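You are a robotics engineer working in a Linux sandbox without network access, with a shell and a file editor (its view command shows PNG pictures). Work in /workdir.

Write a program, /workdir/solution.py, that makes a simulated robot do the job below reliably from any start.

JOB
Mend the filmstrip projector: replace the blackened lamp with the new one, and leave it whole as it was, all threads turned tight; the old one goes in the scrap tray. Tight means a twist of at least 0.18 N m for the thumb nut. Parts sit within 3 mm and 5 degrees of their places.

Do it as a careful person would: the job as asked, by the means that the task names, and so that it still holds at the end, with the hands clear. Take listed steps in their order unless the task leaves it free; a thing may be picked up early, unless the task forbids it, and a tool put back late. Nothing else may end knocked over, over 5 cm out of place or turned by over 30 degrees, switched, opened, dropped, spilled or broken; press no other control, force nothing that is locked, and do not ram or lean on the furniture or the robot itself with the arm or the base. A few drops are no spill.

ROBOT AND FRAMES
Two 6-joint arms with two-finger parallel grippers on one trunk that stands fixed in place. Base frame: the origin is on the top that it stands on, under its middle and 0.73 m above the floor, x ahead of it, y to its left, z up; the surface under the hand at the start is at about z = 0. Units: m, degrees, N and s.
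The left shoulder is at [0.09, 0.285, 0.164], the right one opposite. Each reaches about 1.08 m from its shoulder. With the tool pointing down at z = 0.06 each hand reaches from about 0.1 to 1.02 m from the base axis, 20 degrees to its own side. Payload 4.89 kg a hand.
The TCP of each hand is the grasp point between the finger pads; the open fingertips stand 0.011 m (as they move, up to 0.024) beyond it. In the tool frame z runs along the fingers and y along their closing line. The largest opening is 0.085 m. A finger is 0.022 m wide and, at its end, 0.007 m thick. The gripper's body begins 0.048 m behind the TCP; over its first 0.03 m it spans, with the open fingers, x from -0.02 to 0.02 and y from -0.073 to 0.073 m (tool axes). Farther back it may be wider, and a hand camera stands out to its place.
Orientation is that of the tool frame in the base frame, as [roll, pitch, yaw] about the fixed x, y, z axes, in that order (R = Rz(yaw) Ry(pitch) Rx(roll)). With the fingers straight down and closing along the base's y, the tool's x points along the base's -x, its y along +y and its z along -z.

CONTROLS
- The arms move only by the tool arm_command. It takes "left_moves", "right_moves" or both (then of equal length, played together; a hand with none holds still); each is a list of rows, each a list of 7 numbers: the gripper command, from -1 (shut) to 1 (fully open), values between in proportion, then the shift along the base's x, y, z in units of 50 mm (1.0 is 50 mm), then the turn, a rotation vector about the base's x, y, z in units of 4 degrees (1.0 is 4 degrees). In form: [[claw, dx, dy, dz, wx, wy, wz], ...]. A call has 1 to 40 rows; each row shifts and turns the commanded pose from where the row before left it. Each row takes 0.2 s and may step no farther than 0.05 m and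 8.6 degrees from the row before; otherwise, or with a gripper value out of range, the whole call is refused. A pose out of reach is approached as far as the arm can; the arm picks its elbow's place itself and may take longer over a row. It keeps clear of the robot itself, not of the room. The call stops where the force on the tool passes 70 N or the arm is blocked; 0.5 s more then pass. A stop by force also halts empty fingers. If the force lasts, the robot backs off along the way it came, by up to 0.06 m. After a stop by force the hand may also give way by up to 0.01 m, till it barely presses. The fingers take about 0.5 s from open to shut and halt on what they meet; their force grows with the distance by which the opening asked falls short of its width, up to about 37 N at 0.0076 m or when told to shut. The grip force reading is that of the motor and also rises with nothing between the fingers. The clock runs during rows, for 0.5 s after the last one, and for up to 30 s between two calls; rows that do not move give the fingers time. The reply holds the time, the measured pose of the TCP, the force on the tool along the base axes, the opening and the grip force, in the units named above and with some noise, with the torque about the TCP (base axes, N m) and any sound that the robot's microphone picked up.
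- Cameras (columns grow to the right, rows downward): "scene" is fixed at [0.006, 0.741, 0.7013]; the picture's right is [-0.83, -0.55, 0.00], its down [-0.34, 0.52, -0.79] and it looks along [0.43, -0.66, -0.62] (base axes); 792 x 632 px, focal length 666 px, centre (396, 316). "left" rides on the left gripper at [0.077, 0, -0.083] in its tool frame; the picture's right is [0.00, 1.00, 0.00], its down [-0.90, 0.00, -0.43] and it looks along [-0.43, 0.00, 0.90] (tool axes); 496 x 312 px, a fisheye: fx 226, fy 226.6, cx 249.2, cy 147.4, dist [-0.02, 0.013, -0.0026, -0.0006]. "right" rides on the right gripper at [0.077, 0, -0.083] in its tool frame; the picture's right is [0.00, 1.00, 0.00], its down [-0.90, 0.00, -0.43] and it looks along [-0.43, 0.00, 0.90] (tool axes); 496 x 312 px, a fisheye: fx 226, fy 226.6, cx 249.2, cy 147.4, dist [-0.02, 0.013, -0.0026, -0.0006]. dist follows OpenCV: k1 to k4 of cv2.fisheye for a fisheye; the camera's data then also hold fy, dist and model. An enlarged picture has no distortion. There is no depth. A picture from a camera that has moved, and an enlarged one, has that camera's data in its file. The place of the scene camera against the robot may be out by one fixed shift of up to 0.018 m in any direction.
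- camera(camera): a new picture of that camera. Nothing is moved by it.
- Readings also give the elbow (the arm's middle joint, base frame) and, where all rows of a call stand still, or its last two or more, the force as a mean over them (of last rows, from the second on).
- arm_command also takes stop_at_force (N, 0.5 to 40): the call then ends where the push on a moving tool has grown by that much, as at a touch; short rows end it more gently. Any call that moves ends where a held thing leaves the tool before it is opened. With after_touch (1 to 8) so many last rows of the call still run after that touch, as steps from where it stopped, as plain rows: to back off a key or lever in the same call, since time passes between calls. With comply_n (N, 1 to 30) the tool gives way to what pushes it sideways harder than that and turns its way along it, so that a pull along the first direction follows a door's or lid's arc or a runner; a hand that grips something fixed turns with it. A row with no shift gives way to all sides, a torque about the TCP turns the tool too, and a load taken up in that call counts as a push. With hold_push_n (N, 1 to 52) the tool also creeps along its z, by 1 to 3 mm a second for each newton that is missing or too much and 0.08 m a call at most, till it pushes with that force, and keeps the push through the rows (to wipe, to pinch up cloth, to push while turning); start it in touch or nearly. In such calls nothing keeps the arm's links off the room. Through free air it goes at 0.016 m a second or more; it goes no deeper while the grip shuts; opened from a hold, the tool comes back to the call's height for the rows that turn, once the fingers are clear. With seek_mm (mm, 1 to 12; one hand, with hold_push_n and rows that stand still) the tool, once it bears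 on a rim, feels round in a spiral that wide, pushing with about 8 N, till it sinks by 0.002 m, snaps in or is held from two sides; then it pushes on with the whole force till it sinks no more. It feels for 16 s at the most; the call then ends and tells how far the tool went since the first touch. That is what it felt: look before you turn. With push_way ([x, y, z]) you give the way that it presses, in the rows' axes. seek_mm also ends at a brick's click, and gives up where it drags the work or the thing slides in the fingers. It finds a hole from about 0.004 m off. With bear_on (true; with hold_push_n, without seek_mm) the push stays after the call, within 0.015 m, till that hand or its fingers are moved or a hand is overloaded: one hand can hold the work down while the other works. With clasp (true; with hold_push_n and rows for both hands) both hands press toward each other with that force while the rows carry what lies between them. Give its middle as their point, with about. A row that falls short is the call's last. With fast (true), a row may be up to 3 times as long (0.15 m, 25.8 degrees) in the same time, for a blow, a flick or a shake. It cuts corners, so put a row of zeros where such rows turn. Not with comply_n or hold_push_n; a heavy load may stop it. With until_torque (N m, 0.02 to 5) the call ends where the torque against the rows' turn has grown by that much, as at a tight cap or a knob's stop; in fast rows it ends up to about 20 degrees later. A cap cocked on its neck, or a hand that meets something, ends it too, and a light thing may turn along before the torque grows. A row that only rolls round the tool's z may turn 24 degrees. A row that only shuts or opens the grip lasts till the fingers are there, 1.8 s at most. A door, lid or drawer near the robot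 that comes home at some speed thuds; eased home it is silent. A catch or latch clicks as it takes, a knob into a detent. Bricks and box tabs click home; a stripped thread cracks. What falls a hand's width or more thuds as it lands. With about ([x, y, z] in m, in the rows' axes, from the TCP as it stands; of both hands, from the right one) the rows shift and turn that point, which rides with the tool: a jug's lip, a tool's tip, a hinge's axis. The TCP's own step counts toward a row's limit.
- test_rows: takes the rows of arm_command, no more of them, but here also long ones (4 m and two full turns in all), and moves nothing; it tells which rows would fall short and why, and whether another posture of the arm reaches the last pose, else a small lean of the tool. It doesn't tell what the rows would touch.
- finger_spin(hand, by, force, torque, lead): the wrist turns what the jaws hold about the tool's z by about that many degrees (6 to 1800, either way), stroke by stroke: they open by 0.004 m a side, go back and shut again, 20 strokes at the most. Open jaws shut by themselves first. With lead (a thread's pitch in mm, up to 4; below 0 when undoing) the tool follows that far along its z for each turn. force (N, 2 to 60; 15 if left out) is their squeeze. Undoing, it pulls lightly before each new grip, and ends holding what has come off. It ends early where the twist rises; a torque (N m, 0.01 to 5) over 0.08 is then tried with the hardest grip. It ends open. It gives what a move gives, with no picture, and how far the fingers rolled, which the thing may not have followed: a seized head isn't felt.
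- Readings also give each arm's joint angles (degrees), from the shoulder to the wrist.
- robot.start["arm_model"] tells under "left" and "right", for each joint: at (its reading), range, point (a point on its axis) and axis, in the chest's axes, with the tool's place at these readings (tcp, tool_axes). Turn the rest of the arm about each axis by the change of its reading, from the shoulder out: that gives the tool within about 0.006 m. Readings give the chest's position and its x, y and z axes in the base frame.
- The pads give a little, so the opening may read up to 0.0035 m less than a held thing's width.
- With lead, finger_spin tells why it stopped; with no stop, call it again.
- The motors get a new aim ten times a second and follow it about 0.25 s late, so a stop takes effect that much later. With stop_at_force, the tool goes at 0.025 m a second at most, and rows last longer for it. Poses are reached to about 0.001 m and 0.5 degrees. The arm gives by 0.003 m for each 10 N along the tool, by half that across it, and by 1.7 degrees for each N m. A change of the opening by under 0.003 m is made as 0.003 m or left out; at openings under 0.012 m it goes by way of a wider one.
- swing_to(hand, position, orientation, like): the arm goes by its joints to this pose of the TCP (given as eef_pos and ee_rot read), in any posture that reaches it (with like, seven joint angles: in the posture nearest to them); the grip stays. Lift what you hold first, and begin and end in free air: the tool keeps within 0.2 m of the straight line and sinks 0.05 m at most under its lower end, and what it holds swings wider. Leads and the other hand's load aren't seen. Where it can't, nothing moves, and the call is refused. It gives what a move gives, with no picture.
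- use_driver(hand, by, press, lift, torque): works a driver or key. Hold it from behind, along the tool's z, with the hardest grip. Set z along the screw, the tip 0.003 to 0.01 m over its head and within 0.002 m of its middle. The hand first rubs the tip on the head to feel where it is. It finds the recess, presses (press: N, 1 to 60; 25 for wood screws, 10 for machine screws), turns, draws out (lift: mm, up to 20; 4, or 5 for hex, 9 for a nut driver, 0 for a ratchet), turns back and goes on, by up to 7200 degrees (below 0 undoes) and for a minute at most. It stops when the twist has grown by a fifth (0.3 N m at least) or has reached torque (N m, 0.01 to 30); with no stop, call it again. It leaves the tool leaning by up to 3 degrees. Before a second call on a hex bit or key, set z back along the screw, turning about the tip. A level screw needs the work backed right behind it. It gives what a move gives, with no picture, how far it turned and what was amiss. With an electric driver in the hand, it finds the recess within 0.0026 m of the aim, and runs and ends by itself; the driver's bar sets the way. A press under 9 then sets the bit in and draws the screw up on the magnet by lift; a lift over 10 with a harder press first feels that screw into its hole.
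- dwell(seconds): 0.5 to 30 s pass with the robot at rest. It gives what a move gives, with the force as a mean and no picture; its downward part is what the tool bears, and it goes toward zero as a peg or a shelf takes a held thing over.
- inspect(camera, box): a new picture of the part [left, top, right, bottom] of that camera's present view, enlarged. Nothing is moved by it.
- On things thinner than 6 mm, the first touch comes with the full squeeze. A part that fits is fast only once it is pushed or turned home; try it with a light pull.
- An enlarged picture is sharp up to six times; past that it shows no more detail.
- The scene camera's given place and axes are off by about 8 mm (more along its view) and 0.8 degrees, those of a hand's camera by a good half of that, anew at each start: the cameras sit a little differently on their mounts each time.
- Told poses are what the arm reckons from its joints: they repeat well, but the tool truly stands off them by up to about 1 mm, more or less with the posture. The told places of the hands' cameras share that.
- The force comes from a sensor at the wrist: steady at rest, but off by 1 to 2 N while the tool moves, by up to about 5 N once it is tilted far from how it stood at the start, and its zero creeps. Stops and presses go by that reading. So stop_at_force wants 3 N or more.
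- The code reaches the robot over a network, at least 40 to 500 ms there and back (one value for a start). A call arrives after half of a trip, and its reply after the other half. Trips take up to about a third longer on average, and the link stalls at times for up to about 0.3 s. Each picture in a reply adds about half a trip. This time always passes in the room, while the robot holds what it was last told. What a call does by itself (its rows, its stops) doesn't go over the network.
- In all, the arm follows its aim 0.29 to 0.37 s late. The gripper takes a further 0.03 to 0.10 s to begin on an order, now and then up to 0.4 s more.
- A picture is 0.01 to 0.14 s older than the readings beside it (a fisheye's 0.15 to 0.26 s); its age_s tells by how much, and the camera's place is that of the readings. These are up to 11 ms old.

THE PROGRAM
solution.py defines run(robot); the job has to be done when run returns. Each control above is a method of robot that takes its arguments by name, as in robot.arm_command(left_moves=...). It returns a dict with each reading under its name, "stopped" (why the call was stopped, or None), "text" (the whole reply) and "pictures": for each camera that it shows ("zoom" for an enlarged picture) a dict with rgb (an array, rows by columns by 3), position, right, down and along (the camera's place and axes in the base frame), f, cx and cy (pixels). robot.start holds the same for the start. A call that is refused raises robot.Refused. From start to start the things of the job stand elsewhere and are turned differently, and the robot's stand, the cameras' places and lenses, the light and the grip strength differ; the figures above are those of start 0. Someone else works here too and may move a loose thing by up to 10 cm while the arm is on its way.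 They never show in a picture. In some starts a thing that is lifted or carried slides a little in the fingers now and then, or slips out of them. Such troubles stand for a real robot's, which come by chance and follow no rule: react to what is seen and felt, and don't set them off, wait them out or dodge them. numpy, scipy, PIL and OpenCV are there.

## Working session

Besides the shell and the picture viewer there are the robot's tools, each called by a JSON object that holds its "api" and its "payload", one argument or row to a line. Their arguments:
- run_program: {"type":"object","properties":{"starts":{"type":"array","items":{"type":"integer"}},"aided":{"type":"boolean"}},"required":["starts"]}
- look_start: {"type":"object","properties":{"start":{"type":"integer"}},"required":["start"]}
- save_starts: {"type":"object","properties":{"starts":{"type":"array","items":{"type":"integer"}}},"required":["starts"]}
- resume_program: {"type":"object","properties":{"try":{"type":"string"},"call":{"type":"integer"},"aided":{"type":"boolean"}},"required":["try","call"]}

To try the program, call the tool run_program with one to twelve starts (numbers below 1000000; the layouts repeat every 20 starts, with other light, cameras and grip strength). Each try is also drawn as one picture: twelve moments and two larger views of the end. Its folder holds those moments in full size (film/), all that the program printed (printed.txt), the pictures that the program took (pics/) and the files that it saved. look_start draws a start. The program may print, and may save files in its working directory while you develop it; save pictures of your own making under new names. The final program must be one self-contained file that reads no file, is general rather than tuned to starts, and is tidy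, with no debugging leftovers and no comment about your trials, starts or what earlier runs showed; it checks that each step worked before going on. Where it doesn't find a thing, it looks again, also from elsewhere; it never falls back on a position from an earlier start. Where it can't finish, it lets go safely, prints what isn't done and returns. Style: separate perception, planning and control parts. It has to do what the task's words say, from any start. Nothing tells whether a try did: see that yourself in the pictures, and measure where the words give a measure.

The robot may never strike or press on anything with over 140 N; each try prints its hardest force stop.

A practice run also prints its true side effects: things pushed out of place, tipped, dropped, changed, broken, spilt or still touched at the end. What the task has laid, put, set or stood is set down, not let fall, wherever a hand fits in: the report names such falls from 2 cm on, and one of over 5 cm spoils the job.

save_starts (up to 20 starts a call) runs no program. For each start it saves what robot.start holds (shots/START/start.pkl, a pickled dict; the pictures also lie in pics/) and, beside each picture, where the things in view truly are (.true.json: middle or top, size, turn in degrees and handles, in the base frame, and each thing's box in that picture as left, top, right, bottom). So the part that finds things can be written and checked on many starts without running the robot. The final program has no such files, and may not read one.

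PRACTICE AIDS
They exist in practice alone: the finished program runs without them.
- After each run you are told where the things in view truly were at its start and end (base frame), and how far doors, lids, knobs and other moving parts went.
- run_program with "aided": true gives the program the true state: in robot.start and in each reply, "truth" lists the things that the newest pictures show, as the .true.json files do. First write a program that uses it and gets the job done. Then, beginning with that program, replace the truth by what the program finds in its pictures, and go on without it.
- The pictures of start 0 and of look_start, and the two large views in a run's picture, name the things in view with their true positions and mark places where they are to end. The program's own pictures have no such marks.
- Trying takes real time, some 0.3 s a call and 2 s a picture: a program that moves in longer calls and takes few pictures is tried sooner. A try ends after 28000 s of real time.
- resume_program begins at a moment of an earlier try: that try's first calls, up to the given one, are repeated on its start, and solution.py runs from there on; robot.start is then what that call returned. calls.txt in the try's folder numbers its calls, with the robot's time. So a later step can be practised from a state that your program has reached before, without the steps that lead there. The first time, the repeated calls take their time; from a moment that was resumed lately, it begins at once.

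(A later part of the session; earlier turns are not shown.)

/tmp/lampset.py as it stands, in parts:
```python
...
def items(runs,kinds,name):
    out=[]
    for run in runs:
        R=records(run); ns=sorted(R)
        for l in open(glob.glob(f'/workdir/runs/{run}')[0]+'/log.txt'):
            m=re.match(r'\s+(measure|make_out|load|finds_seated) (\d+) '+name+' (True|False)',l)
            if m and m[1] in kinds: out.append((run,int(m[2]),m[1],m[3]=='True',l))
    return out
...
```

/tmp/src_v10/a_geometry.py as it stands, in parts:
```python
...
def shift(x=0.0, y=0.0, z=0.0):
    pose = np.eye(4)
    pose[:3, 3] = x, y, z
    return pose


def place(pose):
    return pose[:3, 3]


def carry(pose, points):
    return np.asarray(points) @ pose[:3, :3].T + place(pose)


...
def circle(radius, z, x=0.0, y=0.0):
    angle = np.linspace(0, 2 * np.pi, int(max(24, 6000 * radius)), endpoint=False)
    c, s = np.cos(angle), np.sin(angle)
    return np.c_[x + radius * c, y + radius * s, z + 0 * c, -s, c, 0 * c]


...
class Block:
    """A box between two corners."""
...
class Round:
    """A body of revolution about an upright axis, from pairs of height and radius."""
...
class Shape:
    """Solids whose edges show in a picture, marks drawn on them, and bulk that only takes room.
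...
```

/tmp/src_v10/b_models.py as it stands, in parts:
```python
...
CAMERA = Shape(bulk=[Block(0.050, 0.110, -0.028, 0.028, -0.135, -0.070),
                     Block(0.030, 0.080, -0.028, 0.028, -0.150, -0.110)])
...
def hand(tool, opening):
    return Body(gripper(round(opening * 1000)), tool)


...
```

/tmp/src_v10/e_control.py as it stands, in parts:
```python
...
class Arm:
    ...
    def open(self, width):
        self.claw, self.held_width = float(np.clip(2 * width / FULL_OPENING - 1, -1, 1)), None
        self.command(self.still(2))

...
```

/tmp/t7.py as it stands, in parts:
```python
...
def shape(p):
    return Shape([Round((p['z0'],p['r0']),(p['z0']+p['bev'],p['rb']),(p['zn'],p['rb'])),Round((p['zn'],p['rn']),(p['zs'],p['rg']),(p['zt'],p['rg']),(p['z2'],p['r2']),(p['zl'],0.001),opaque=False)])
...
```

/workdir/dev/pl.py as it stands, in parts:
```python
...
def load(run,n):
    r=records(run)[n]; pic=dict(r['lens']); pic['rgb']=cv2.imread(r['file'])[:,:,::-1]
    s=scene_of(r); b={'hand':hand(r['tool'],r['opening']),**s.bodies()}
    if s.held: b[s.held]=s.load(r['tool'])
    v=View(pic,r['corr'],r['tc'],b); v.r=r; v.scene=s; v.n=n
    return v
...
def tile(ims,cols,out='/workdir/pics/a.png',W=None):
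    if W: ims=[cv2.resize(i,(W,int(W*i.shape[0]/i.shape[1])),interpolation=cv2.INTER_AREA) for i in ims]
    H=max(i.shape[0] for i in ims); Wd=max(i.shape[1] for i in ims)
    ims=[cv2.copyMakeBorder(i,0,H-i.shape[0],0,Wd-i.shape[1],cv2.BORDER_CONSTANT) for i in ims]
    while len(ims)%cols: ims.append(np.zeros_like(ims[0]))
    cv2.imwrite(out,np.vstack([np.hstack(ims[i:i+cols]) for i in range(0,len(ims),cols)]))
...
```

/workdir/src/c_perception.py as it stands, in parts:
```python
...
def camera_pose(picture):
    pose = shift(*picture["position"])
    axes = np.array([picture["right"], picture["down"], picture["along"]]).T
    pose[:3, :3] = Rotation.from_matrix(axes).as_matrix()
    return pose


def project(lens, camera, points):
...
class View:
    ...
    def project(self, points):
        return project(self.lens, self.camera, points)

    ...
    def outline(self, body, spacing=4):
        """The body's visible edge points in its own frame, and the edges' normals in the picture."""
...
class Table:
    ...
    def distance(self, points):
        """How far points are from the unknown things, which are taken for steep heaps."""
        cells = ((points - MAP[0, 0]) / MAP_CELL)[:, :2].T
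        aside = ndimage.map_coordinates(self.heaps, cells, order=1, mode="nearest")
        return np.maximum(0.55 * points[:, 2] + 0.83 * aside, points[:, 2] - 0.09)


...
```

```bash
cd /workdir; sed -n 280,560p src/c_perception.py; cat dev/pl.py dev/build.py dev/ev.sh; ls dev shots
```

```text
    return [Body(kind.shape, pose) for pose in sorted(poses, key=lambda pose: -colours.score(pose)[0])]


def perches(body, view, height):
    """Where a roughly seen body can lie: about where it is, or up to that much higher on the line of sight."""
    def free(pose):
        return all(Body(body.shape, pose).gap(other) > -0.0025
                   for name, other in view.bodies.items() if name in SUPPORTS)

    beside = filter(free, (shift(*step) @ body.pose for step in [(0, 0, 0), *rings(0.005, 0)]))
    way = (view.eye - body.middle) / (view.eye - body.middle)[2]
    poses = [shift(*rise * way) @ body.pose for rise in np.arange(0, height, 0.002)]
    clear = [free(pose) for pose in poses]
    borne = [pose for pose, here, below in zip(poses[1:], clear[1:], clear)
             if here and not below and not free(shift(z=-0.005) @ pose)]
    return [Body(body.shape, pose) for pose in [*itertools.islice(beside, 1), *borne]]


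def leads(name, view, areas, table):
    """A few sightings in each area, apart from each other and off the heaps, each as a list of its perches.

    The projector has the same colours as the parts, so what shows against it comes last.
    """
    seen = []
    for supports, (centre, radius) in itertools.product((set(SUPPORTS) - {"projector"}, SUPPORTS), areas):
        enough = len(seen) + 3
        for body in sightings(name, view, centre, radius, 10, supports):
            if len(seen) < enough and apart(body.middle, seen):
                bodies = perches(body, view, 0.15) if KINDS[name].pinches else [body]
                if bodies and table.distance(body.middle[None]) > 0:
                    seen.append(body.middle)
                    yield bodies


def best_fit(name, views, bodies, spreads, riders=()):
    """Fit a thing from each of some rough poses. Returns the best fit's merit (0 if it is no good) and pose.

    The best fit has the most outline on edges, beyond what chance would put there. A fit with a later one of the
    spreads has to be clearly better.
    """
    kind, fits = KINDS[name], []
    colours = Colours(views[-1], kind)
    for body in bodies:
        views[-1].bodies.update({part: Body(KINDS[part].shape, body.pose @ SEATS[part].pose) for part in riders})
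        start = Body(body.shape, slide(views[-1], body, 0.006, np.eye(4)))
        for rank, spread in enumerate(spreads):
            pose, support = fit_on_table(views, start, spread)
            colour, length = colours.score(pose)[0], len(views[-1].outline(Body(body.shape, pose))[0])
            fits.append(((0.9 ** rank * support * colour ** 0.5 - CHANCE) * length, support, colour, pose))
    _, support, colour, pose = max(fits, key=lambda fit: fit[0], default=(0, 0, 0, None))
    merit = colour * support
    return merit if colour > 0.5 and merit > 0.7 * kind.support else 0, pose


def guesses(name, view, body):
    """The ways in which a thing may lie about where the given body is."""
    kind, level = KINDS[name], max(body.points[:, 2].min(), 0)
    near = sightings(name, view, np.r_[body.middle[:2], level], 0.03, 1)
    if not kind.pinches:
        return near
    leaning = [Body(kind.shape, shift(*guess.middle[:2], level) @ turn(z=yaw) @ kind.resting(lean))
               for guess in near[:1] for lean in kind.leans for yaw in range(0, 360, 45)]
    for guess in [guess for guess in near if 45 < tilt(guess.pose) < 135]:  # it may as well lie end for end
        pivot = shift(*carry(guess.pose, (0, 0, kind.pinches[0].height)))
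        near.append(Body(kind.shape, about(pivot, turn(z=180)) @ guess.pose))
    return [perch for guess in near for perch in perches(guess, view, 0.016)] + leaning


def fit_uncalibrated(view, body):
    """Like `fit_edges`, for a camera that may sit well off its given place, most of all along its view."""
    way = unit(view.eye - body.middle)
    starts = [slide(view, Body(body.shape, shift(*way * depth) @ body.pose), 0.016, np.eye(4))
              for depth in np.linspace(-0.024, 0.024, 7)]
    return max((fit_edges([view], Body(body.shape, start), (8, 8, 8, 1, 1, 4), np.eye(4)) for start in starts),
               key=lambda fit: fit[1])


def solve_mount(views, poses):
    """The camera's error on its mount and the hood's pose, from the hood's pose as each view has it."""
    corners = patch(-0.05, 0.05, -0.028, 0.028, 0.104, 3, 3)
    level = shift(*place(poses[0])[:2], SEATS["hood"].pose[2, 3]) @ turn(z=heading(poses[0][:3, 0]))

    def hood(values):
        return level @ nudge([*values[6:9], 0, 0, values[9]])

    def misses(values):
        pixels = [(project(view.lens, view.camera @ nudge(values), carry(hood(values), corners))
                   - view.project(carry(pose, corners))).ravel() for view, pose in zip(views, poses)]
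        return np.r_[np.concatenate(pixels), values[:3] / 5, values[3:6] / 0.3, values[8] / 0.4]

    result = least_squares(misses, np.zeros(10))
    return nudge(result.x), hood(result.x), float(np.sqrt(np.mean(result.fun ** 2)))


class Table:
    """Which part of the table is bare, and what lies on it besides the things of the job."""

    def __init__(self):
        self.bare = np.zeros(MAP.shape[:2], bool)
        self.covered = np.zeros(MAP.shape[:2], bool)
        self.room = np.zeros(MAP.shape[:2])
        self.heaps = np.ones(MAP.shape[:2])

    def update(self, view):
        pixels = view.project(MAP)
        steep = unit(view.eye - MAP)[..., 2] > 0.6
        seen = steep & (sample(np.float32(view.mask(view.bodies.values(), margin=4)), pixels, 1.0) == 0)
        bare = sample(view.tint("table"), pixels) > 0.5
        self.bare[seen], self.covered[seen] = bare[seen], ~bare[seen]
        self.room = ndimage.distance_transform_edt(ndimage.binary_closing(self.bare)) * MAP_CELL
        heaps = ndimage.binary_opening(self.covered, np.ones((5, 5)))
        self.heaps = (ndimage.distance_transform_edt(~heaps) - ndimage.distance_transform_edt(heaps)) * MAP_CELL

    def distance(self, points):
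        """How far points are from the unknown things, which are taken for steep heaps."""
        cells = ((points - MAP[0, 0]) / MAP_CELL)[:, :2].T
        aside = ndimage.map_coordinates(self.heaps, cells, order=1, mode="nearest")
        return np.maximum(0.55 * points[:, 2] + 0.83 * aside, points[:, 2] - 0.09)


class Scene:
    """What is known of the things: their poses, which are on the projector and which is held."""

    def __init__(self):
        self.poses = {}
        self.mounted = set()
        self.held = None
        self.in_hand = None
        self.table = Table()

    def body(self, name):
        return Body(KINDS[name].shape, self.poses[name])

    def bodies(self, *without):
        return {name: self.body(name) for name in self.poses if name not in (self.held, *without)}

    def load(self, tool, in_hand=None):
        return Body(KINDS[self.held].shape, tool @ (self.in_hand if in_hand is None else in_hand))

    def let_go(self, tool):
        self.poses[self.held], self.held = tool @ self.in_hand, None

    def seat(self, name):
        return self.poses["projector"] @ SEATS[name].pose

    def record(self, name, pose):
        """Note a pose; of those that look the same, the one nearest to the last known."""
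        before, period = self.poses.get(name), KINDS[name].period
        if before is not None and period:
            pose = max((pose @ turn(z=angle) for angle in range(0, 360, period)),
                       key=lambda twin: twin[:3, 0] @ before[:3, 0])
        if name == "projector":
            for part in self.mounted:
                self.poses[part] = pose @ (SEATS[part].pose if before is None else inv(before) @ self.poses[part])
        self.poses[name] = pose


class Eye:
    """Finds and measures things with the hand's camera, from wherever the hand is."""

    def __init__(self, arm, scene):
        self.arm, self.scene = arm, scene
        self.lens = arm.robot.start["pictures"][arm.side]
        self.mount = inv(arm.pose) @ camera_pose(self.lens)
        self.correction = np.eye(4)
        self.table_colour = None

    def view(self, point=None, half=None):
        """The whole picture, or an enlarged one that shows `half` to each side of a point."""
        if point is None:
            picture = self.arm.call("camera", camera=self.arm.side)["pictures"][self.arm.side]
        else:
            camera = self.arm.pose @ self.mount @ self.correction
            size = np.array(self.lens["rgb"].shape[1::-1])
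            reach = np.clip(self.lens["f"] * np.arctan(half / norm(point - place(camera))), 30, size.min() / 2)
            middle = np.clip(project(self.lens, camera, point), reach, size - reach)
            box = [int(edge) for edge in (*(middle - reach), *(middle + reach))]
            picture = self.arm.call("inspect", camera=self.arm.side, box=box)["pictures"]["zoom"]
        tool = camera_pose(picture) @ inv(self.mount)
        bodies = {"hand": hand(tool, self.arm.opening), **self.scene.bodies()}
        if self.scene.held:
            bodies[self.scene.held] = self.scene.load(tool)
        view = View(picture, self.correction, self.table_colour, bodies)
        self.table_colour = view.table_colour
        return view

    def close_view(self, name, margin=0.018):
        body = self.scene.load(self.arm.pose) if name == self.scene.held else self.scene.body(name)
        if name == "projector":
            return self.view(carry(body.pose, (0, -0.02, 0.1)), 0.085)
        return self.view(body.middle, body.shape.radius + margin)

    def measure(self, name, view, radius=0.010, spread=FLAT):
        """Refine the place and heading of a thing that is about where it was. Tells whether it is there."""
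        kind, body = KINDS[name], self.scene.body(name)
        starts = [about(shift(*body.middle), turn(z=yaw)) @ body.pose for yaw in (0, -4, 4)]
        fits = refit(view.without(name), kind, starts, radius, spread, np.eye(4))
        pose, support = fits[-1] if fits[-1][1] > max(kind.support + GOOD, fits[0][1] + 0.05) else fits[0]
        if support > kind.support:
            self.scene.record(name, pose)
        return support > kind.support

    def measure_load(self):
        """Refine the held part's pose in the hand, where it may slide and swing. Tells whether it was seen there."""
        name, fits = self.scene.held, []
        view = self.close_view(name).without(name)
        tool = view.bodies["hand"].pose
        for rank, slid in enumerate((0, 0.005, 0.010)):  # a fit from lower down has to be clearly better
            starts = [tool @ about(shift(z=0.015), turn(y=pitch)) @ shift(z=slid) @ self.scene.in_hand
                      for pitch in (0, -8, 8, -16, 16)]
            fits += [(support - 0.02 * rank, support, pose)
                     for pose, support in refit(view, KINDS[name], starts, 0.008, PINCHED, tool)]
        _, support, pose = max(fits, key=lambda fit: fit[0])
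        if support > KINDS[name].support:
            self.scene.in_hand = inv(tool) @ pose
        return support > KINDS[name].support

    def find(self, name, areas, not_at):
        """Search the view for a thing and fit it in an enlarged view of each lead, up to the first sure fit.

        Returns the merit and the pose of each fit that is any good. For a bulky thing any such fit is sure.
        """
        kind, riders, fits = KINDS[name], self.scene.mounted if name == "projector" else (), []
        for bodies in leads(name, self.view().without(name, *riders), areas, self.scene.table):
            view = self.view(bodies[-1].middle, 1.3 * kind.shape.radius + 0.02).without(name, *riders)
            rough = [guess for body in bodies for guess in guesses(name, view, body)]
            merit, pose = best_fit(name, [view], rough, [RAISED if kind.pinches or riders else FLAT], riders)
            if merit and apart(carry(pose, kind.shape.middle), not_at):
                fits.append((merit if kind.pinches else 1, pose))
                if fits[-1][0] > SURE:
                    break
        return fits

    def make_out(self, name, views):
        """Tell from close views which way a part lies, and measure it. Tells whether it is there."""
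        views, body = [view.without(name) for view in views], self.scene.body(name)
        merit, pose = best_fit(name, views, [body, *guesses(name, views[-1], body)], [RAISED, LOOSE])
        if merit:
            self.scene.record(name, pose)
        return merit > 0

    def finds_seated(self, name, view):
        """Whether a part is on its seat, or caught on its guide over it; if so, it counts as mounted."""
        kind, seat, projector, view = KINDS[name], SEATS[name], self.scene.poses["projector"], view.without(name)
        fits = [fit_edges([view], Body(kind.shape, projector @ shift(z=rise) @ seat.pose), GUIDED, projector)
                for rise in np.arange(0, seat.entry, 0.003)]
        for askew in seat.askew:
            pose = slide(view, Body(kind.shape, projector @ askew), 0.006, np.eye(4))
            fits.append(fit_edges([view], Body(kind.shape, pose), HOOKED, projector))
        pose, support = max(fits, key=lambda fit: fit[1])
        seated = support > kind.support + 0.1 and Colours(view.without(*self.scene.mounted), kind).score(pose)[0] > 0.5
        if seated:
            self.scene.record(name, pose)
            self.scene.mounted.add(name)
        return seated

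    def missing(self, known=()):
        """The things, besides those known to be, that should be in sight but show neither colour nor outline."""
        names, wide = [], self.view()
        for name, body in self.scene.bodies(*self.scene.mounted, *known).items():
            view = wide.without(name, *(self.scene.mounted if name == "projector" else ()))
            tint, points = KINDS[name].patches[0]
            points = carry(body.pose, points)
            points = points[view.shows(points) & (unit(view.eye - points)[:, 2] > 0.5)]
            faded = len(points) > 10 and sample(view.tint(tint), view.project(points)).mean() < 0.3
            if faded and not self.measure(name, self.close_view(name)):
                names.append(name)
        return names
import sys,pickle,glob,time,os,numpy as np,cv2
np.set_printoptions(precision=4,suppress=True,linewidth=200)
exec(compile('\n\n'.join(open(f).read() for f in sorted(glob.glob('/workdir/src/*.py'))),'src','exec'))
I4=np.eye(4)
_cache={}
def records(run):
    d=sorted(glob.glob(f'/workdir/runs/{run}*'))[0]
    if d not in _cache:
        out={}; f=open(d+'/views.pkl','rb')
        while True:
            try: r=pickle.load(f); r['dir']=d; out[r['n']]=r
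            except EOFError: break
        fs=sorted((f for f in glob.glob(d+'/pics/*.png') if '/000_' not in f),key=lambda f:int(os.path.basename(f).split('_')[0]))
        for r,f in zip(out.values(),fs[len(fs)-len(out):]): r['file']=f
        _cache[d]=out
    return _cache[d]
def scene_of(r):
    s=Scene(); s.poses=dict(r['poses']); s.mounted=set(r['mounted']); s.held=r['held']; s.in_hand=r['in_hand']; return s
def load(run,n):
    r=records(run)[n]; pic=dict(r['lens']); pic['rgb']=cv2.imread(r['file'])[:,:,::-1]
    s=scene_of(r); b={'hand':hand(r['tool'],r['opening']),**s.bodies()}
    if s.held: b[s.held]=s.load(r['tool'])
    v=View(pic,r['corr'],r['tc'],b); v.r=r; v.scene=s; v.n=n
    return v
def eye_of(v):
    e=Eye.__new__(Eye); e.scene=v.scene; e.view=lambda *a: v; return e
def draw(v,bodies,scale=2,im=None,col=(0,255,0)):
    if im is None: im=cv2.resize(v.lens['rgb'][:,:,::-1],None,fx=scale,fy=scale,interpolation=cv2.INTER_CUBIC)
    for b in bodies:
        P,n=v.outline(b); dots(v,carry(b.pose,P),im,scale,col)
    return im
def dots(v,P,im,scale,col=(0,255,0)):
    for u in v.project(P): cv2.circle(im,tuple(int(round(((a+0.5)*scale-0.5)*16)) for a in u),14,col,-1,cv2.LINE_AA,4)
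def crop(v,im,scale,P,half):
    u=(v.project(P)*scale).astype(int); h=int(half/v.pixel_size(P)*scale)
    return cv2.resize(cv2.getRectSubPix(im,(2*h,2*h),tuple(map(float,u))),(300,300))
def tile(ims,cols,out='/workdir/pics/a.png',W=None):
    if W: ims=[cv2.resize(i,(W,int(W*i.shape[0]/i.shape[1])),interpolation=cv2.INTER_AREA) for i in ims]
    H=max(i.shape[0] for i in ims); Wd=max(i.shape[1] for i in ims)
    ims=[cv2.copyMakeBorder(i,0,H-i.shape[0],0,Wd-i.shape[1],cv2.BORDER_CONSTANT) for i in ims]
    while len(ims)%cols: ims.append(np.zeros_like(ims[0]))
    cv2.imwrite(out,np.vstack([np.hstack(ims[i:i+cols]) for i in range(0,len(ims),cols)]))
def brief(T,sh=None):
    p=place(T) if sh is None else carry(T,sh.middle)
    return '(%.1f %.1f %.1f) yaw %.1f tilt %.1f'%(*(p*1000),heading(T[:3,0] if tilt(T)<45 else T[:3,2]),tilt(T))
"""build.py [final|dbg] [stop=N] [resume=RUN:STEP] [extra=file]"""
import sys,glob,base64,zlib
a=dict(x.split('=') for x in sys.argv[2:])
s='\n\n'.join(open(f).read().strip('\n')+'\n' for f in sorted(glob.glob('/workdir/src/*.py')))
if sys.argv[1]=='dbg':
    s+=open('/workdir/dev/dbg.py').read()+'STOP = %s\n'%a.get('stop')
    if 'resume' in a:
        import pickle
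        r,i=a['resume'].split(':'); b=open(f'/workdir/runs/{r}/state{int(i):02d}.pkl','rb').read()
        s+='RESUME = pickle.loads(zlib.decompress(base64.b64decode(%r)))\n'%base64.b64encode(zlib.compress(b))
        print('resume try',r,'call',pickle.loads(b)['n'])
    else: s+='RESUME = None\n'
    if 'extra' in a: s+=open(a['extra']).read()
open('/workdir/solution.py','w').write(s)
compile(s,'solution.py','exec')
#!/bin/bash
# ev.sh RUN : events only
grep -v '^[0-9]* arm\|^[0-9]* test\|^[0-9]* fin\|   load.*True\|   measure.*True\|slow' $(ls -d /workdir/runs/$1*|head -1)/log.txt | sed -e 's/true yaw //g' -e 's/, /,/g' | cut -c1-${W:-190}
dev:
barset.py
build.py
cal0.py
cal1.py
chains.py
col.py
corr.pkl
dbg.py
descents.py
dimfit.py
dims.py
dims2.py
dims3.py
drops.py
e1.py
e10.py
e2.py
e3.py
e4.py
e5.py
e6.py
e7.py
e8.py
e9.py
ed.py
ev.sh
fake.py
final_034.py
final_043.py
final_045.py
final_049.py
ins.py
lg.sh
lib0.py
lib1.py
loads.py
logset.py
lost.sh
mapv.py
mast.py
merits.py
mont.py
pairs.py
park.py
pl.py
plan1.py
plan2.py
plan3.py
plan4.py
plan_offers.py
raw.py
rp.py
sup.py
t_over.py
t_tint.py
tight.py
unused.py
x1.py

shots:
0
1
10
11
12
13
14
15
16
17
18
19
2
3
3021
3022
4
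5
6
7
8
9
```

```bash
cd /workdir; cat dev/dbg.py; cat > dev/mastv.py <<'E'
exec(open('/workdir/dev/pl.py').read())
ims=[]
for s in map(int,sys.argv[1:]):
    st=pickle.load(open(f'/workdir/shots/{s}/start.pkl','rb'))
    p=st['pictures']['scene']; C=camera_pose(p)
    k=4
    im=cv2.resize(p['rgb'][:,:,::-1],None,fx=k,fy=k,interpolation=cv2.INTER_CUBIC)
    if 'MAST' in globals():
        for sol in MAST.solids:
            for u in project(p,C,sol.edges[::3,:3]): cv2.circle(im,tuple(int((a+.5)*k) for a in u),1,(0,255,0),-1)
    for z in np.arange(0,0.6,0.05):
        u=project(p,C,np.array([0,0,z])); cv2.circle(im,tuple(int((a+.5)*k) for a in u),3,(0,0,255),-1)
    u=project(p,C,np.array([0,0,0.12]))*k
    print(s,p['position'],u/k)
    ims.append(cv2.getRectSubPix(im,(800,1100),(float(min(u[0],im.shape[1]-400)),float(u[1]-100))))
tile(ims,len(ims),W=700)
E
python dev/mastv.py 0 5
```

```text
# ---------------- debug hooks (development only) ----------------
import pickle, time, traceback, base64, zlib
np.set_printoptions(precision=4, suppress=True, linewidth=200)
_LOG = open('log.txt', 'w'); _N = [0]; _TRUTH = {}; _J = []
def log(*a):
    print(*a, file=_LOG, flush=True)
def _b(T, sh=None):
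    p = place(T) if sh is None else carry(T, sh.middle)
    return '(%.1f %.1f %.1f) yaw %.1f tilt %.1f' % (*(p * 1000), heading(T[:3, 0] if tilt(T) < 45 else T[:3, 2]), tilt(T))
_TN = {'projector': 'filmstrip projector', 'leaflet': 'projector leaflet', 'tray': 'scrap tray', 'holder': 'lamp holder', 'hood': 'lamp hood',
       'clamp bar': 'bar', 'chimney': 'chimney', 'first nut': 'thumb nut', 'second nut': 'thumb nut', 'old lamp': 'blackened lamp', 'new lamp': 'new lamp'}
def _err(name, T):
    m = carry(T, KINDS[name].shape.middle)
    if name == 'projector': m = carry(T, (0, -0.055, 0.075))
    c = [t for t in _TRUTH.get('t', []) if 'centre' in t and _TN[name] in t['name']]
    if not c: return ''
    t = min(c, key=lambda t: norm(np.array(t['centre']) - m))
    return 'ERR %s true yaw %s tilt %s' % (np.round((m - t['centre']) * 1000, 1), t.get('yaw'), t.get('tilt'))
_call = Arm.call
def _dcall(self, control, **k):
    _N[0] += 1
    try: r = _call(self, control, **k)
    except Failure as e:
        log(_N[0], control, 'REFUSED', e); raise
    if 'truth' in r and control in ('camera', 'inspect'): _TRUTH['t'] = r['truth']
    if control in ('camera', 'inspect'): return r
    extra = [l[:220] for l in r['text'].split('\n') if not l.startswith(('left_', 'right_', 'chest', 'time:', 'left joints allow', 'right joints allow', 'truth'))]
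    if control == 'test_rows':
        if 'every row is in reach' not in r['text']: log(_N[0], 'test', *extra)
        return r
    o = {a: b for a, b in k.items() if 'moves' not in a and a != 'hand'}
    h = self.side
    log(_N[0], control[:3], r.get('time'), h[0], r[h + '_eef_pos'], r[h + '_ee_rot'], 'F', r[h + '_contact_force'], 'w', r[h + '_grip_width'], o or '', *extra)
    return r
Arm.call = _dcall
def _state(sc):
    return dict(poses={k: v.copy() for k, v in sc.poses.items()}, mounted=set(sc.mounted), held=sc.held, in_hand=sc.in_hand)
_view = Eye.view
_VIEWS = open('views.pkl', 'wb')
def _dview(self, *a):
    v = _view(self, *a); v.n = _N[0]
    pickle.dump(dict(n=v.n, lens={k: x for k, x in v.lens.items() if k != 'rgb'}, corr=self.correction, tc=v.table_colour, opening=self.arm.opening,
                     tool=v.bodies['hand'].pose, truth=_TRUTH.get('t'), **_state(self.scene)), _VIEWS); _VIEWS.flush()
    return v
Eye.view = _dview
_FITS = []
_fit = fit_edges
def fit_edges(views, body, *a, **k):
    r = _fit(views, body, *a, **k); _FITS.append((views[-1], Body(body.shape, r[0]), r[1])); return r
def _overlay(tag, fit):
    v, b, s = fit
    im = v.lens['rgb'][:, :, ::-1].copy()
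    P, _ = v.outline(b)
    for u in v.project(carry(b.pose, P)): cv2.circle(im, tuple(int(round(a * 16)) for a in u), 12, (0, 255, 0), -1, cv2.LINE_AA, 4)
    cv2.imwrite('o%03d_%s.jpg' % (v.n, tag.replace(' ', '')), im)
_measure = Eye.measure
def _dmeasure(self, name, view, *a, **k):
    _FITS.clear(); before = self.scene.poses[name].copy(); t = time.process_time()
    r = _measure(self, name, view, *a, **k); f = max(_FITS, key=lambda f: f[2])
    log('   measure', view.n, name, r, 'sup %.2f' % f[2], _b(f[1].pose), 'moved', np.round((place(f[1].pose) - place(before)) * 1000, 1), _err(name, f[1].pose), '%.1fs' % (time.process_time() - t))
    _overlay(name, f); return r
Eye.measure = _dmeasure
_ml = Eye.measure_load
def _dml(self):
    _FITS.clear(); before = self.scene.in_hand.copy(); t = time.process_time()
    r = _ml(self); f = max(_FITS, key=lambda f: f[2]); ih = inv(f[0].bodies['hand'].pose) @ f[1].pose; sh = KINDS[self.scene.held].shape
    log('   load', f[0].n, self.scene.held, r, 'sup %.2f' % f[2], 'moved', np.round((carry(ih, sh.middle) - carry(before, sh.middle)) * 1000, 1), np.round(rotation_between(before, ih), 1), _err(self.scene.held, f[1].pose), '%.1fs' % (time.process_time() - t))
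    _overlay('load', f); return r
Eye.measure_load = _dml
_find = Eye.find
def _dfind(self, name, *a, **k):
    _FITS.clear(); t = time.process_time(); r = _find(self, name, *a, **k)
    log('   find', _N[0], name, 'leads', len({f[0].n for f in _FITS}), [(round(float(m), 2), _b(p, KINDS[name].shape), _err(name, p)[:26]) for m, p in r], '%.1fs' % (time.process_time() - t))
    if _FITS: _overlay('find' + name, max(_FITS, key=lambda f: f[2]))
    return r
Eye.find = _dfind
def _logged(fn):
    f = getattr(Eye, fn)
    def g(self, name, *a, **k):
        _FITS.clear(); t = time.process_time(); r = f(self, name, *a, **k)
        log('  ', fn, _N[0], name, r, sorted({(round(x[2], 2), round(tilt(x[1].pose))) for x in _FITS})[::-1][:3], (_b(self.scene.poses[name]), _err(name, self.scene.poses[name])) if r else '', '%.1fs' % (time.process_time() - t))
        if _FITS: _overlay(fn + name, max(_FITS, key=lambda x: x[2]))
        return r
    setattr(Eye, fn, g)
_logged('make_out'); _logged('finds_seated')
_sm = solve_mount
def solve_mount(views, poses):
    r = _sm(views, poses); log('   mount', np.round(place(r[0]) * 1000, 1), np.round(rotation_between(np.eye(4), r[0]), 2), _b(r[1]), 'rms %.2f' % r[2], [round(f[2], 2) for f in _FITS[-4:]]); return r
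def _timed(cls, name):
    f = getattr(cls, name)
    def g(self, *a, **k):
        t = time.process_time()
        try: return f(self, *a, **k)
        finally:
            if time.process_time() - t > 1.5: log('   slow', name, '%.1fs' % (time.process_time() - t))
    setattr(cls, name, g)
for _c, _n in ((Planner, 'grip'), (Planner, 'set_down'), (Planner, 'first_route'), (Eye, 'missing')): _timed(_c, _n)
_note = Job.note
def _dnote(self, failure):
    log('!! FAIL', type(failure).__name__, failure, [f.name for f in traceback.extract_tb(failure.__traceback__)][1:]); _note(self, failure)
Job.note = _dnote
_attempt = Job.attempt
def _dattempt(self, label, step):
    labels = [l for l, _ in self.steps()]; i = labels.index(label)
    if RESUME:
        if i < RESUME['i']: return True
        if i == RESUME['i']:
            vars(self.scene).update(RESUME['scene']); vars(self.scene.table).update(RESUME['table']); vars(self.eye).update(RESUME['eye'])
            self.arm.claw = RESUME['claw']; _N[0] = RESUME['n']; vars(self).update(RESUME.get('job', {}))
            for _name in RESUME.get('job', {}).get('rough', ()):
                if KINDS[_name].pinches and _name not in self.scene.mounted: self.lost.add(_name)
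            if self.lost: self.recover()
    if STOP is not None and i > STOP: return True
    _DROP['step'] = i
    log('==', i, label, 'after call', _N[0], 'cpu %.0f' % time.process_time())
    pickle.dump(dict(i=i, n=_N[0], scene=_state(self.scene), table=vars(self.scene.table), claw=self.arm.claw, job=dict(lost=self.lost, fitted=self.fitted),
                     eye={k: v for k, v in vars(self.eye).items() if k in ('correction', 'table_colour', 'mount')},
                     start={k: v for k, v in self.robot.start.items() if k in ('arm_model', 'chest position')}, lens={k: v for k, v in self.eye.lens.items() if k != 'rgb'}), open('state%02d.pkl' % i, 'wb'))
    return _attempt(self, label, step)
Job.attempt = _dattempt
_run = run
def run(robot):
    if RESUME:
        robot.start.update(RESUME['start']); robot.start['pictures'] = {'left': dict(RESUME['lens'], rgb=np.zeros((312, 496, 3), np.uint8))}
    try: _run(robot)
    except Exception:
        log(traceback.format_exc()); raise
# ---- fault injection: DROPS = [(part, n-th hold of it, share of the carried distance in m)], chosen per start by PLAN
_DROP = {'count': {}, 'left': None}
_hold = Job.hold
def _dhold(self, name, grip):
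    _hold(self, name, grip)
    _DROP['left'] = _plan(self.robot).pop(_DROP['step'], None)
Job.hold = _dhold
def _plan(robot):
    if 'plan' not in _DROP:
        lamp = [t['centre'] for t in robot.start.get('truth', []) if t['name'] == 'new lamp']
        key = min(LAMPS, key=lambda k: norm(np.array(LAMPS[k]) - lamp[0])) if lamp and not RESUME else 'resume'
        _DROP['plan'] = PLAN.get(key, {}); log('   plan', key, _DROP['plan'])
    return _DROP['plan']
_follow = Arm.follow
def _dfollow(self, path):
    if self.held_width is not None and _DROP['left'] is not None:
        for i, (a, b) in enumerate(zip([self.pose, *path], path)):
            _DROP['left'] -= norm(place(a) - place(b))
            if _DROP['left'] <= 0:
                _DROP['left'] = None; w = self.held_width
                rows = self.rows(path[:i + 2]); rows[-1][0] = min(1, 2 * (w + 0.008) / FULL_OPENING - 1)
                self.held_width = None; log('   INJECT drop')
                self.command(rows + [[rows[-1][0], 0, 0, 0, 0, 0, 0]] * 2); self.held_width = w
                self.command(self.still(2))
                return _follow(self, path[i + 2:] or path[-1:])
    return _follow(self, path)
Arm.follow = _dfollow
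LAMPS = {0: [0.183, -0.203, 0.013], 1: [0.325, -0.218, 0.023], 2: [0.292, -0.143, 0.023], 3: [0.25, -0.127, 0.013], 4: [0.236, -0.184, 0.015], 5: [0.252, -0.188, 0.023], 6: [0.225, -0.22, 0.015], 7: [0.369, -0.212, 0.012], 8: [0.317, -0.152, 0.022], 9: [0.321, -0.161, 0.023], 10: [0.282, -0.241, 0.012], 11: [0.329, -0.188, 0.022], 12: [0.279, -0.2, 0.023], 13: [0.286, -0.163, 0.017], 14: [0.285, -0.278, 0.013], 15: [0.318, -0.164, 0.012], 16: [0.307, -0.231, 0.023], 17: [0.27, -0.204, 0.023], 18: [0.299, -0.113, 0.013], 19: [0.294, -0.142, 0.023]}
PLAN = {}
0 [0.006  0.741  0.7013] [722.7771 376.8897]
5 [0.1823 0.6458 0.686 ] [684.5939 364.2872]
```

View /workdir/pics/a.png

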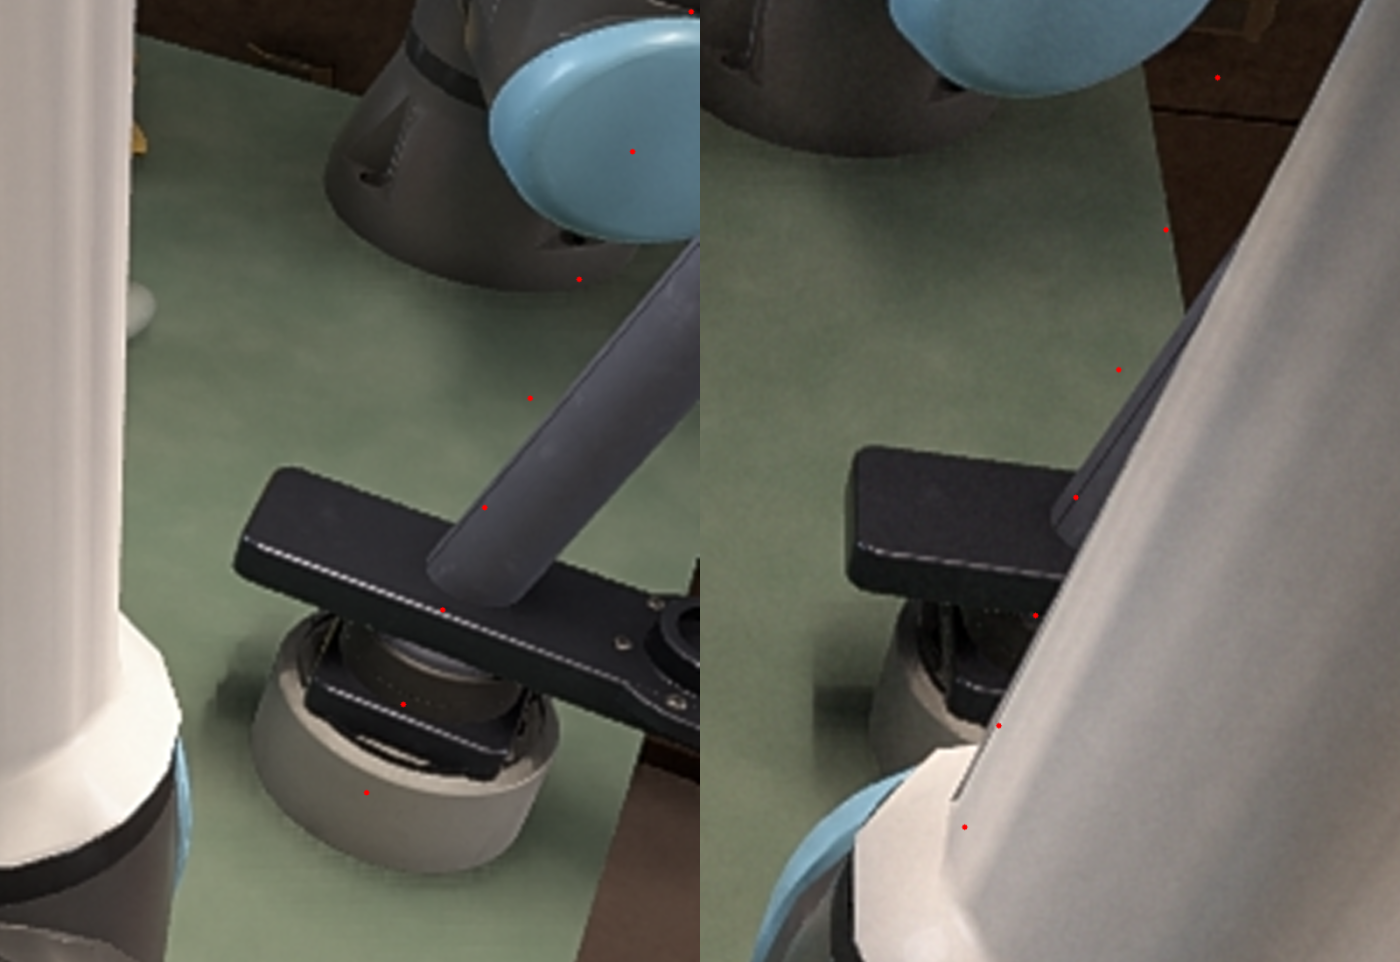

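```bash
cd /workdir; python - <<'E'
exec(open('dev/ed.py').read())
print(open('dev/ed.py').read())
E
cat > dev/mastv.py <<'E'
exec(open('/workdir/dev/pl.py').read())
if 'MAST' not in globals():
    MAST = Shape(bulk=[Round((0, 0.058), (0.06, 0.058)), Block(-0.15, 0.08, -0.03, 0.03, 0.085, 0.125), Round((0.06, 0.04), (0.085, 0.04)), Round((0.125, 0.02), (0.6, 0.02))])
ims=[]
for s in map(int,sys.argv[1:]):
    st=pickle.load(open(f'/workdir/shots/{s}/start.pkl','rb'))
    p=st['pictures']['scene']; C=camera_pose(p)
    k=3
    im=cv2.resize(p['rgb'][:,:,::-1],None,fx=k,fy=k,interpolation=cv2.INTER_CUBIC)
    im=np.uint8(255*(im/255.)**0.7)
    im=cv2.copyMakeBorder(im,0,600,0,600,cv2.BORDER_CONSTANT)
    for sol in MAST.solids:
        P=sol.edges[::3,:3]
        if len(sol.skin): P=np.vstack([P,Shape([sol]).outline(place(C))[::4,:3]])
        for u in project(p,C,P): cv2.circle(im,tuple(int((a+.5)*k) for a in u),1,(0,255,0),-1)
    u=project(p,C,np.array([0,0,0.14]))*k
    print(s,p['position'],u/k)
    ims.append(cv2.getRectSubPix(im,(600,750),(float(u[0]),float(u[1]-40))))
tile(ims,4,W=450)
E
python - <<'E'
import pickle
for s in range(20):
    st=pickle.load(open(f'/workdir/shots/{s}/start.pkl','rb')); print(s,st['pictures']['scene']['position'],end='; ')
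E
```

```text
def sub(f,a,b):
    import glob
    f=glob.glob(f'/workdir/src/{f}_*.py')[0] if len(f)==1 else f
    s=open(f).read(); assert s.count(a)==1,(f,a,s.count(a)); open(f,'w').write(s.replace(a,b))
def between(f,a,b,new):
    import glob
    f=glob.glob(f'/workdir/src/{f}_*.py')[0] if len(f)==1 else f
    s=open(f).read(); assert s.count(a)==1,(f,a,s.count(a)); i=s.index(a); j=s.index(b,i+1) if b else len(s)
    open(f,'w').write(s[:i]+new+s[j:])

0 [0.006  0.741  0.7013]; 1 [-0.0729 -0.0034  0.829 ]; 2 [0.0276 0.6951 0.6233]; 3 [0.0677 0.1891 0.9528]; 4 [-0.0966  0.6531  0.5159]; 5 [0.1823 0.6458 0.686 ]; 6 [0.0689 0.1286 0.9684]; 7 [-0.0556  0.9076  0.985 ]; 8 [-0.0424  0.3612  0.8704]; 9 [-0.0322  0.7111  0.6676]; 10 [0.0794 0.7795 0.6685]; 11 [-0.0758 -0.6775  0.3878]; 12 [-0.1152 -0.672   0.3549]; 13 [-0.2139  0.9032  0.8612]; 14 [-0.3347  0.9249  0.6693]; 15 [-0.0879  0.998   0.8565]; 16 [0.0476 0.2667 0.9768]; 17 [-0.4773  1.2251  0.9622]; 18 [-0.2002  0.8462  0.9048]; 19 [-0.0342  0.0161  0.9587]; 
```

```bash
cd /workdir; python dev/mastv.py 0 11 12 13 14 17 4 7
```

```text
0 [0.006  0.741  0.7013] [727.6403 365.1801]
11 [-0.0758 -0.6775  0.3878] [ 72.9832 400.4831]
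12 [-0.1152 -0.672   0.3549] [ 71.7796 400.825 ]
13 [-0.2139  0.9032  0.8612] [671.8321 400.8545]
14 [-0.3347  0.9249  0.6693] [667.4753 414.5694]
17 [-0.4773  1.2251  0.9622] [593.4191 384.1966]
4 [-0.0966  0.6531  0.5159] [920.638  529.1023]
7 [-0.0556  0.9076  0.985 ] [753.3135 458.0058]
```

View /workdir/pics/a.png

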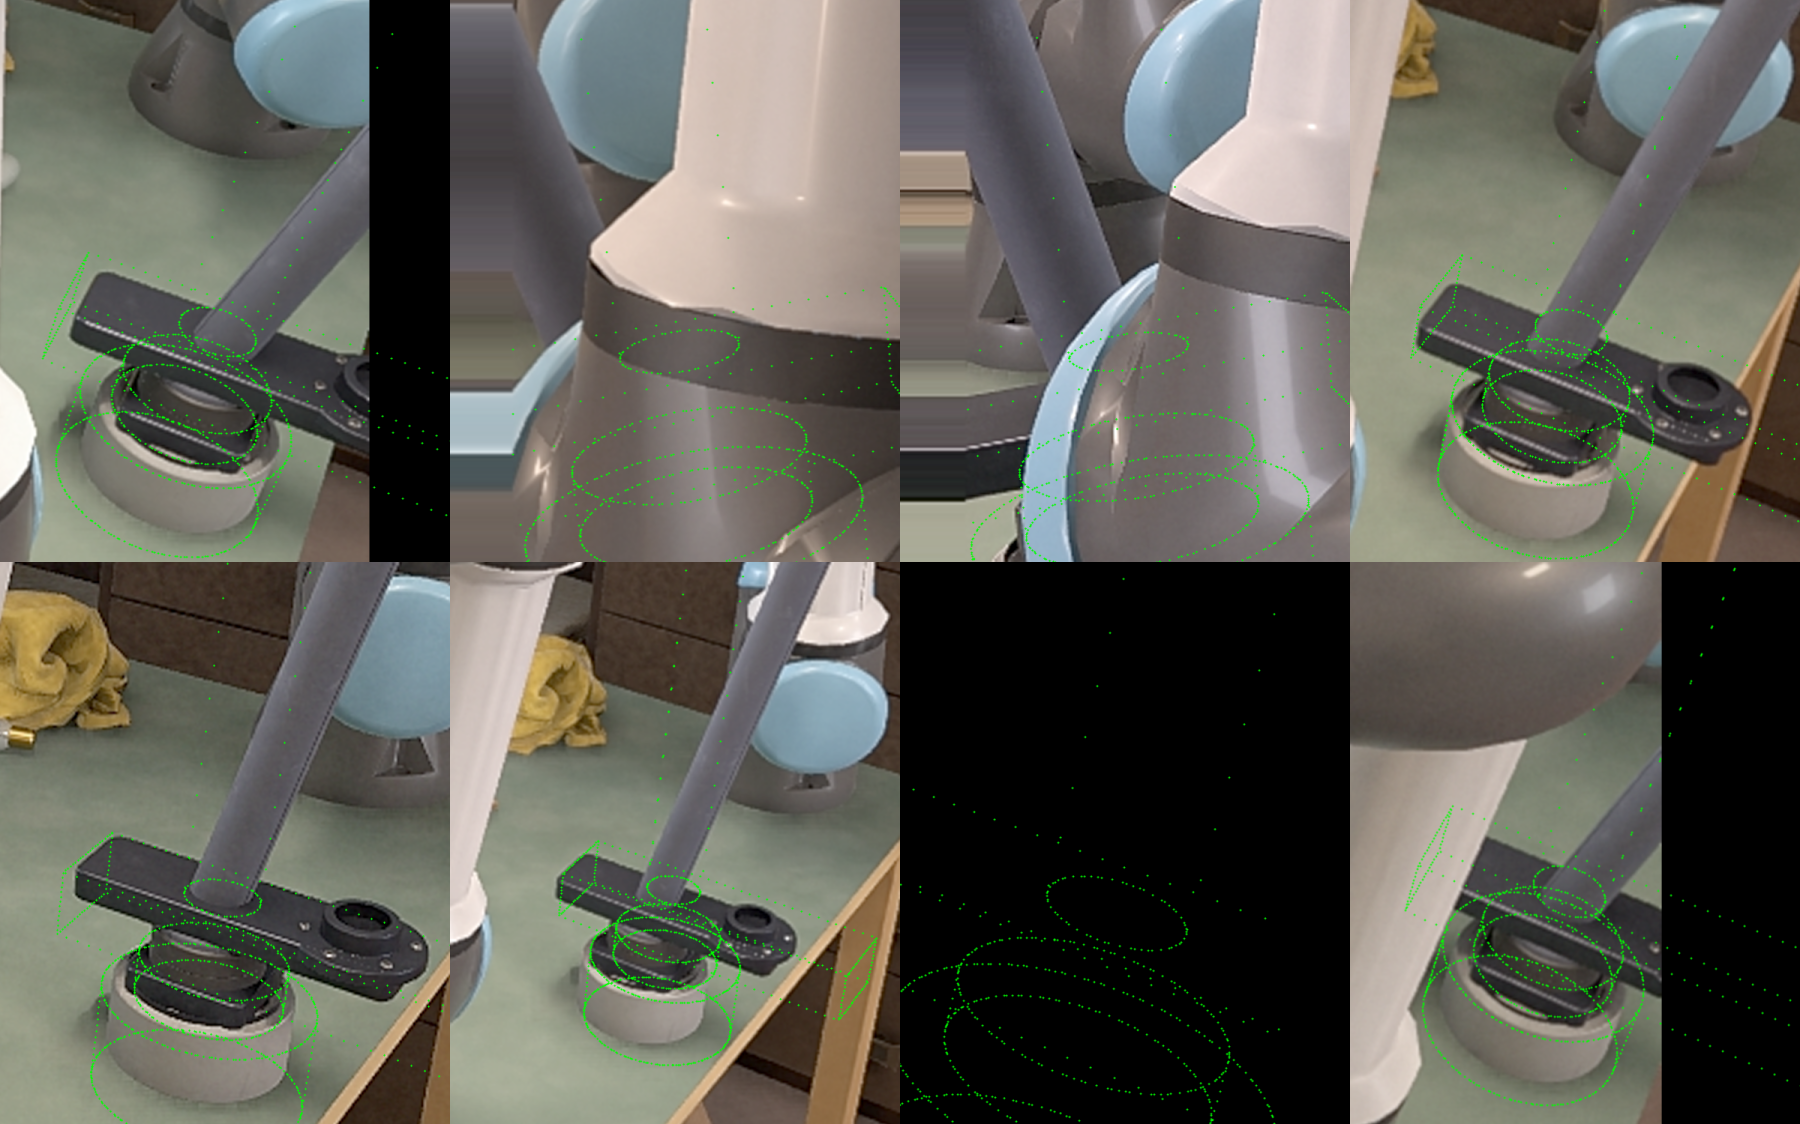

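```bash
cd /workdir; cat > dev/mast.py <<'E'
exec(open('/workdir/dev/pl.py').read())
import re
M={'mast':Shape(bulk=[Round((0,0.055),(0.085,0.055)),Block(-0.12,0.08,-0.03,0.03,0,0.125),Round((0.125,0.02),(0.3,0.02))]),
   'R':Shape(bulk=[Round((0,0.075),(0.04,0.06),(0.23,0.065),x=0.09,y=-0.285)]),'L':Shape(bulk=[Round((0,0.075),(0.04,0.06),(0.23,0.065),x=0.09,y=0.285)])}
for f in sorted(sum((glob.glob(f'/workdir/runs/{r}*/log.txt') for r in sys.argv[1:]),[])):
    best={}; step=0
    for l in open(f):
        if l.startswith('=='): step=l.split()[1]
        m=re.match(r'(\d+) arm \S+ l \[(.*?)\] \[(.*?)\]',l)
        if m:
            T=shift(*map(float,m[2].split(','))); T[:3,:3]=Rotation.from_euler('xyz',list(map(float,m[3].split(','))),degrees=True).as_matrix()
            for k,S in M.items():
                for w,P in (('cam',carry(T,CAMERA.points)),('hand',hand(T,0.04).points),('wrist',carry(T,[(0,0,-0.26)]))):
                    d=S.distance(P).min()-(0.06 if w=='wrist' else 0)
                    best[k,w]=min(best.get((k,w),(9,)),(d,step,m[1]))
    print(f.split('/')[3][4:].replace('start',''),'  '.join('%s/%s %d(s%s #%s)'%(*k,v[0]*1000,v[1],v[2]) for k,v in best.items() if v[0]<0.03))
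E
python dev/mast.py 048 047 046; python - <<'E'
import pickle,numpy as np
for s in (0,7,12):
    st=pickle.load(open(f'/workdir/shots/{s}/start.pkl','rb')); m=st['arm_model']['left']
    print(np.round(np.array(m['point'])+st['chest position'],3).tolist(), np.round(np.array(m['tcp'])+st['chest position'],3))
E
```

```text
3000 
4000 mast/cam 17(s11 #298)  mast/hand -12(s16 #476)  mast/wrist 19(s16 #480)  R/hand 19(s4 #79)  L/cam 11(s16 #509)  L/wrist 29(s5 #126)
4001 mast/cam 25(s5 #115)  mast/hand -18(s5 #78)  mast/wrist 24(s4 #74)
4002 mast/cam 12(s11 #279)  mast/hand 20(s5 #106)  L/cam 29(s6 #178)
4003 mast/cam 26(s16 #480)  mast/hand 0(s4 #120)  mast/wrist -52(s4 #120)  R/hand 17(s4 #134)  R/wrist 12(s4 #133)
4004 mast/cam -23(s4 #118)  mast/wrist -15(s4 #116)  R/cam 16(s3 #55)
4005 mast/cam -28(s4 #103)  mast/hand 16(s4 #100)  mast/wrist -37(s4 #100)  R/cam 20(s3 #37)
4006 mast/cam 26(s16 #467)  mast/hand 27(s4 #118)
4007 mast/cam 18(s11 #303)  mast/hand -28(s4 #116)  mast/wrist 10(s4 #117)
4008 mast/cam 17(s11 #280)  mast/hand 28(s4 #88)
4009 mast/cam 26(s5 #137)  mast/hand -13(s4 #89)  mast/wrist -26(s4 #92)
4010 mast/cam 18(s11 #286)  mast/hand -1(s4 #100)  R/cam 19(s3 #37)
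4011 mast/cam -26(s16 #460)  mast/hand 15(s16 #454)  R/cam 17(s4 #92)  R/hand 5(s4 #94)  R/wrist 8(s4 #98)
[[0.06, 0.42, 0.164], [0.09, 0.285, 0.164], [0.09, 0.285, 0.164], [0.135, 0.43, 0.582], [0.518, 0.514, 0.578], [0.545, 0.39, 0.578], [0.643, 0.412, 0.478]] [0.643 0.412 0.336]
[[0.06, 0.42, 0.164], [0.08, 0.283, 0.164], [0.08, 0.283, 0.164], [0.029, 0.408, 0.588], [0.414, 0.464, 0.638], [0.432, 0.339, 0.638], [0.531, 0.353, 0.538]] [0.531 0.353 0.396]
[[0.06, 0.42, 0.164], [0.101, 0.288, 0.164], [0.101, 0.288, 0.164], [0.101, 0.425, 0.587], [0.475, 0.542, 0.594], [0.513, 0.42, 0.594], [0.609, 0.45, 0.494]] [0.609 0.45  0.352]
```

```bash
cd /workdir; python - <<'E'
import pickle,numpy as np
for s in (0,7):
    st=pickle.load(open(f'/workdir/shots/{s}/start.pkl','rb'))
    for side in ('left','right'):
        m=st['arm_model'][side]
        print(side,np.round(np.array(m['point'])+st['chest position'],3).tolist(), np.round(np.array(m['tcp'])+st['chest position'],3),m['at'])
E
python - <<'E'
import cv2,numpy as np
ims=[cv2.imread(f'/workdir/shots/{s}/pics/000_scene.png') for s in (17,13)]
cv2.imwrite('/workdir/pics/a.png',np.hstack(ims))
E
ls runs/049*4013*/film | head -20
```

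```text
left [[0.06, 0.42, 0.164], [0.09, 0.285, 0.164], [0.09, 0.285, 0.164], [0.135, 0.43, 0.582], [0.518, 0.514, 0.578], [0.545, 0.39, 0.578], [0.643, 0.412, 0.478]] [0.643 0.412 0.336] [-12.48, 10.2, 0.01, 80.43, 90.59, 90.01, -12.46]
right [[0.06, -0.42, 0.164], [0.013, -0.29, 0.164], [0.013, -0.29, 0.164], [0.038, -0.42, 0.589], [0.405, -0.287, 0.627], [0.361, -0.168, 0.627], [0.455, -0.133, 0.527]] [ 0.456 -0.133  0.385] [20.02, -2.77, 0.0, 87.1, 84.39, 90.0, 20.01]
left [[0.06, 0.42, 0.164], [0.08, 0.283, 0.164], [0.08, 0.283, 0.164], [0.029, 0.408, 0.588], [0.414, 0.464, 0.638], [0.432, 0.339, 0.638], [0.531, 0.353, 0.538]] [0.531 0.353 0.396] [-8.28, -4.39, 0.01, 86.98, 82.57, 89.99, -8.22]
right [[0.06, -0.42, 0.164], [0.03, -0.285, 0.164], [0.03, -0.285, 0.164], [0.082, -0.408, 0.588], [0.462, -0.324, 0.636], [0.435, -0.2, 0.636], [0.532, -0.178, 0.536]] [ 0.532 -0.178  0.394] [12.51, 3.29, 0.0, 79.72, 82.94, 89.99, 12.51]
00_0s.png
01_26s.png
02_57s.png
03_82s.png
04_108s.png
05_139s.png
06_296s.png
07_556s.png
08_713s.png
09_883s.png
10_1157s.png
11_1449s.png
```

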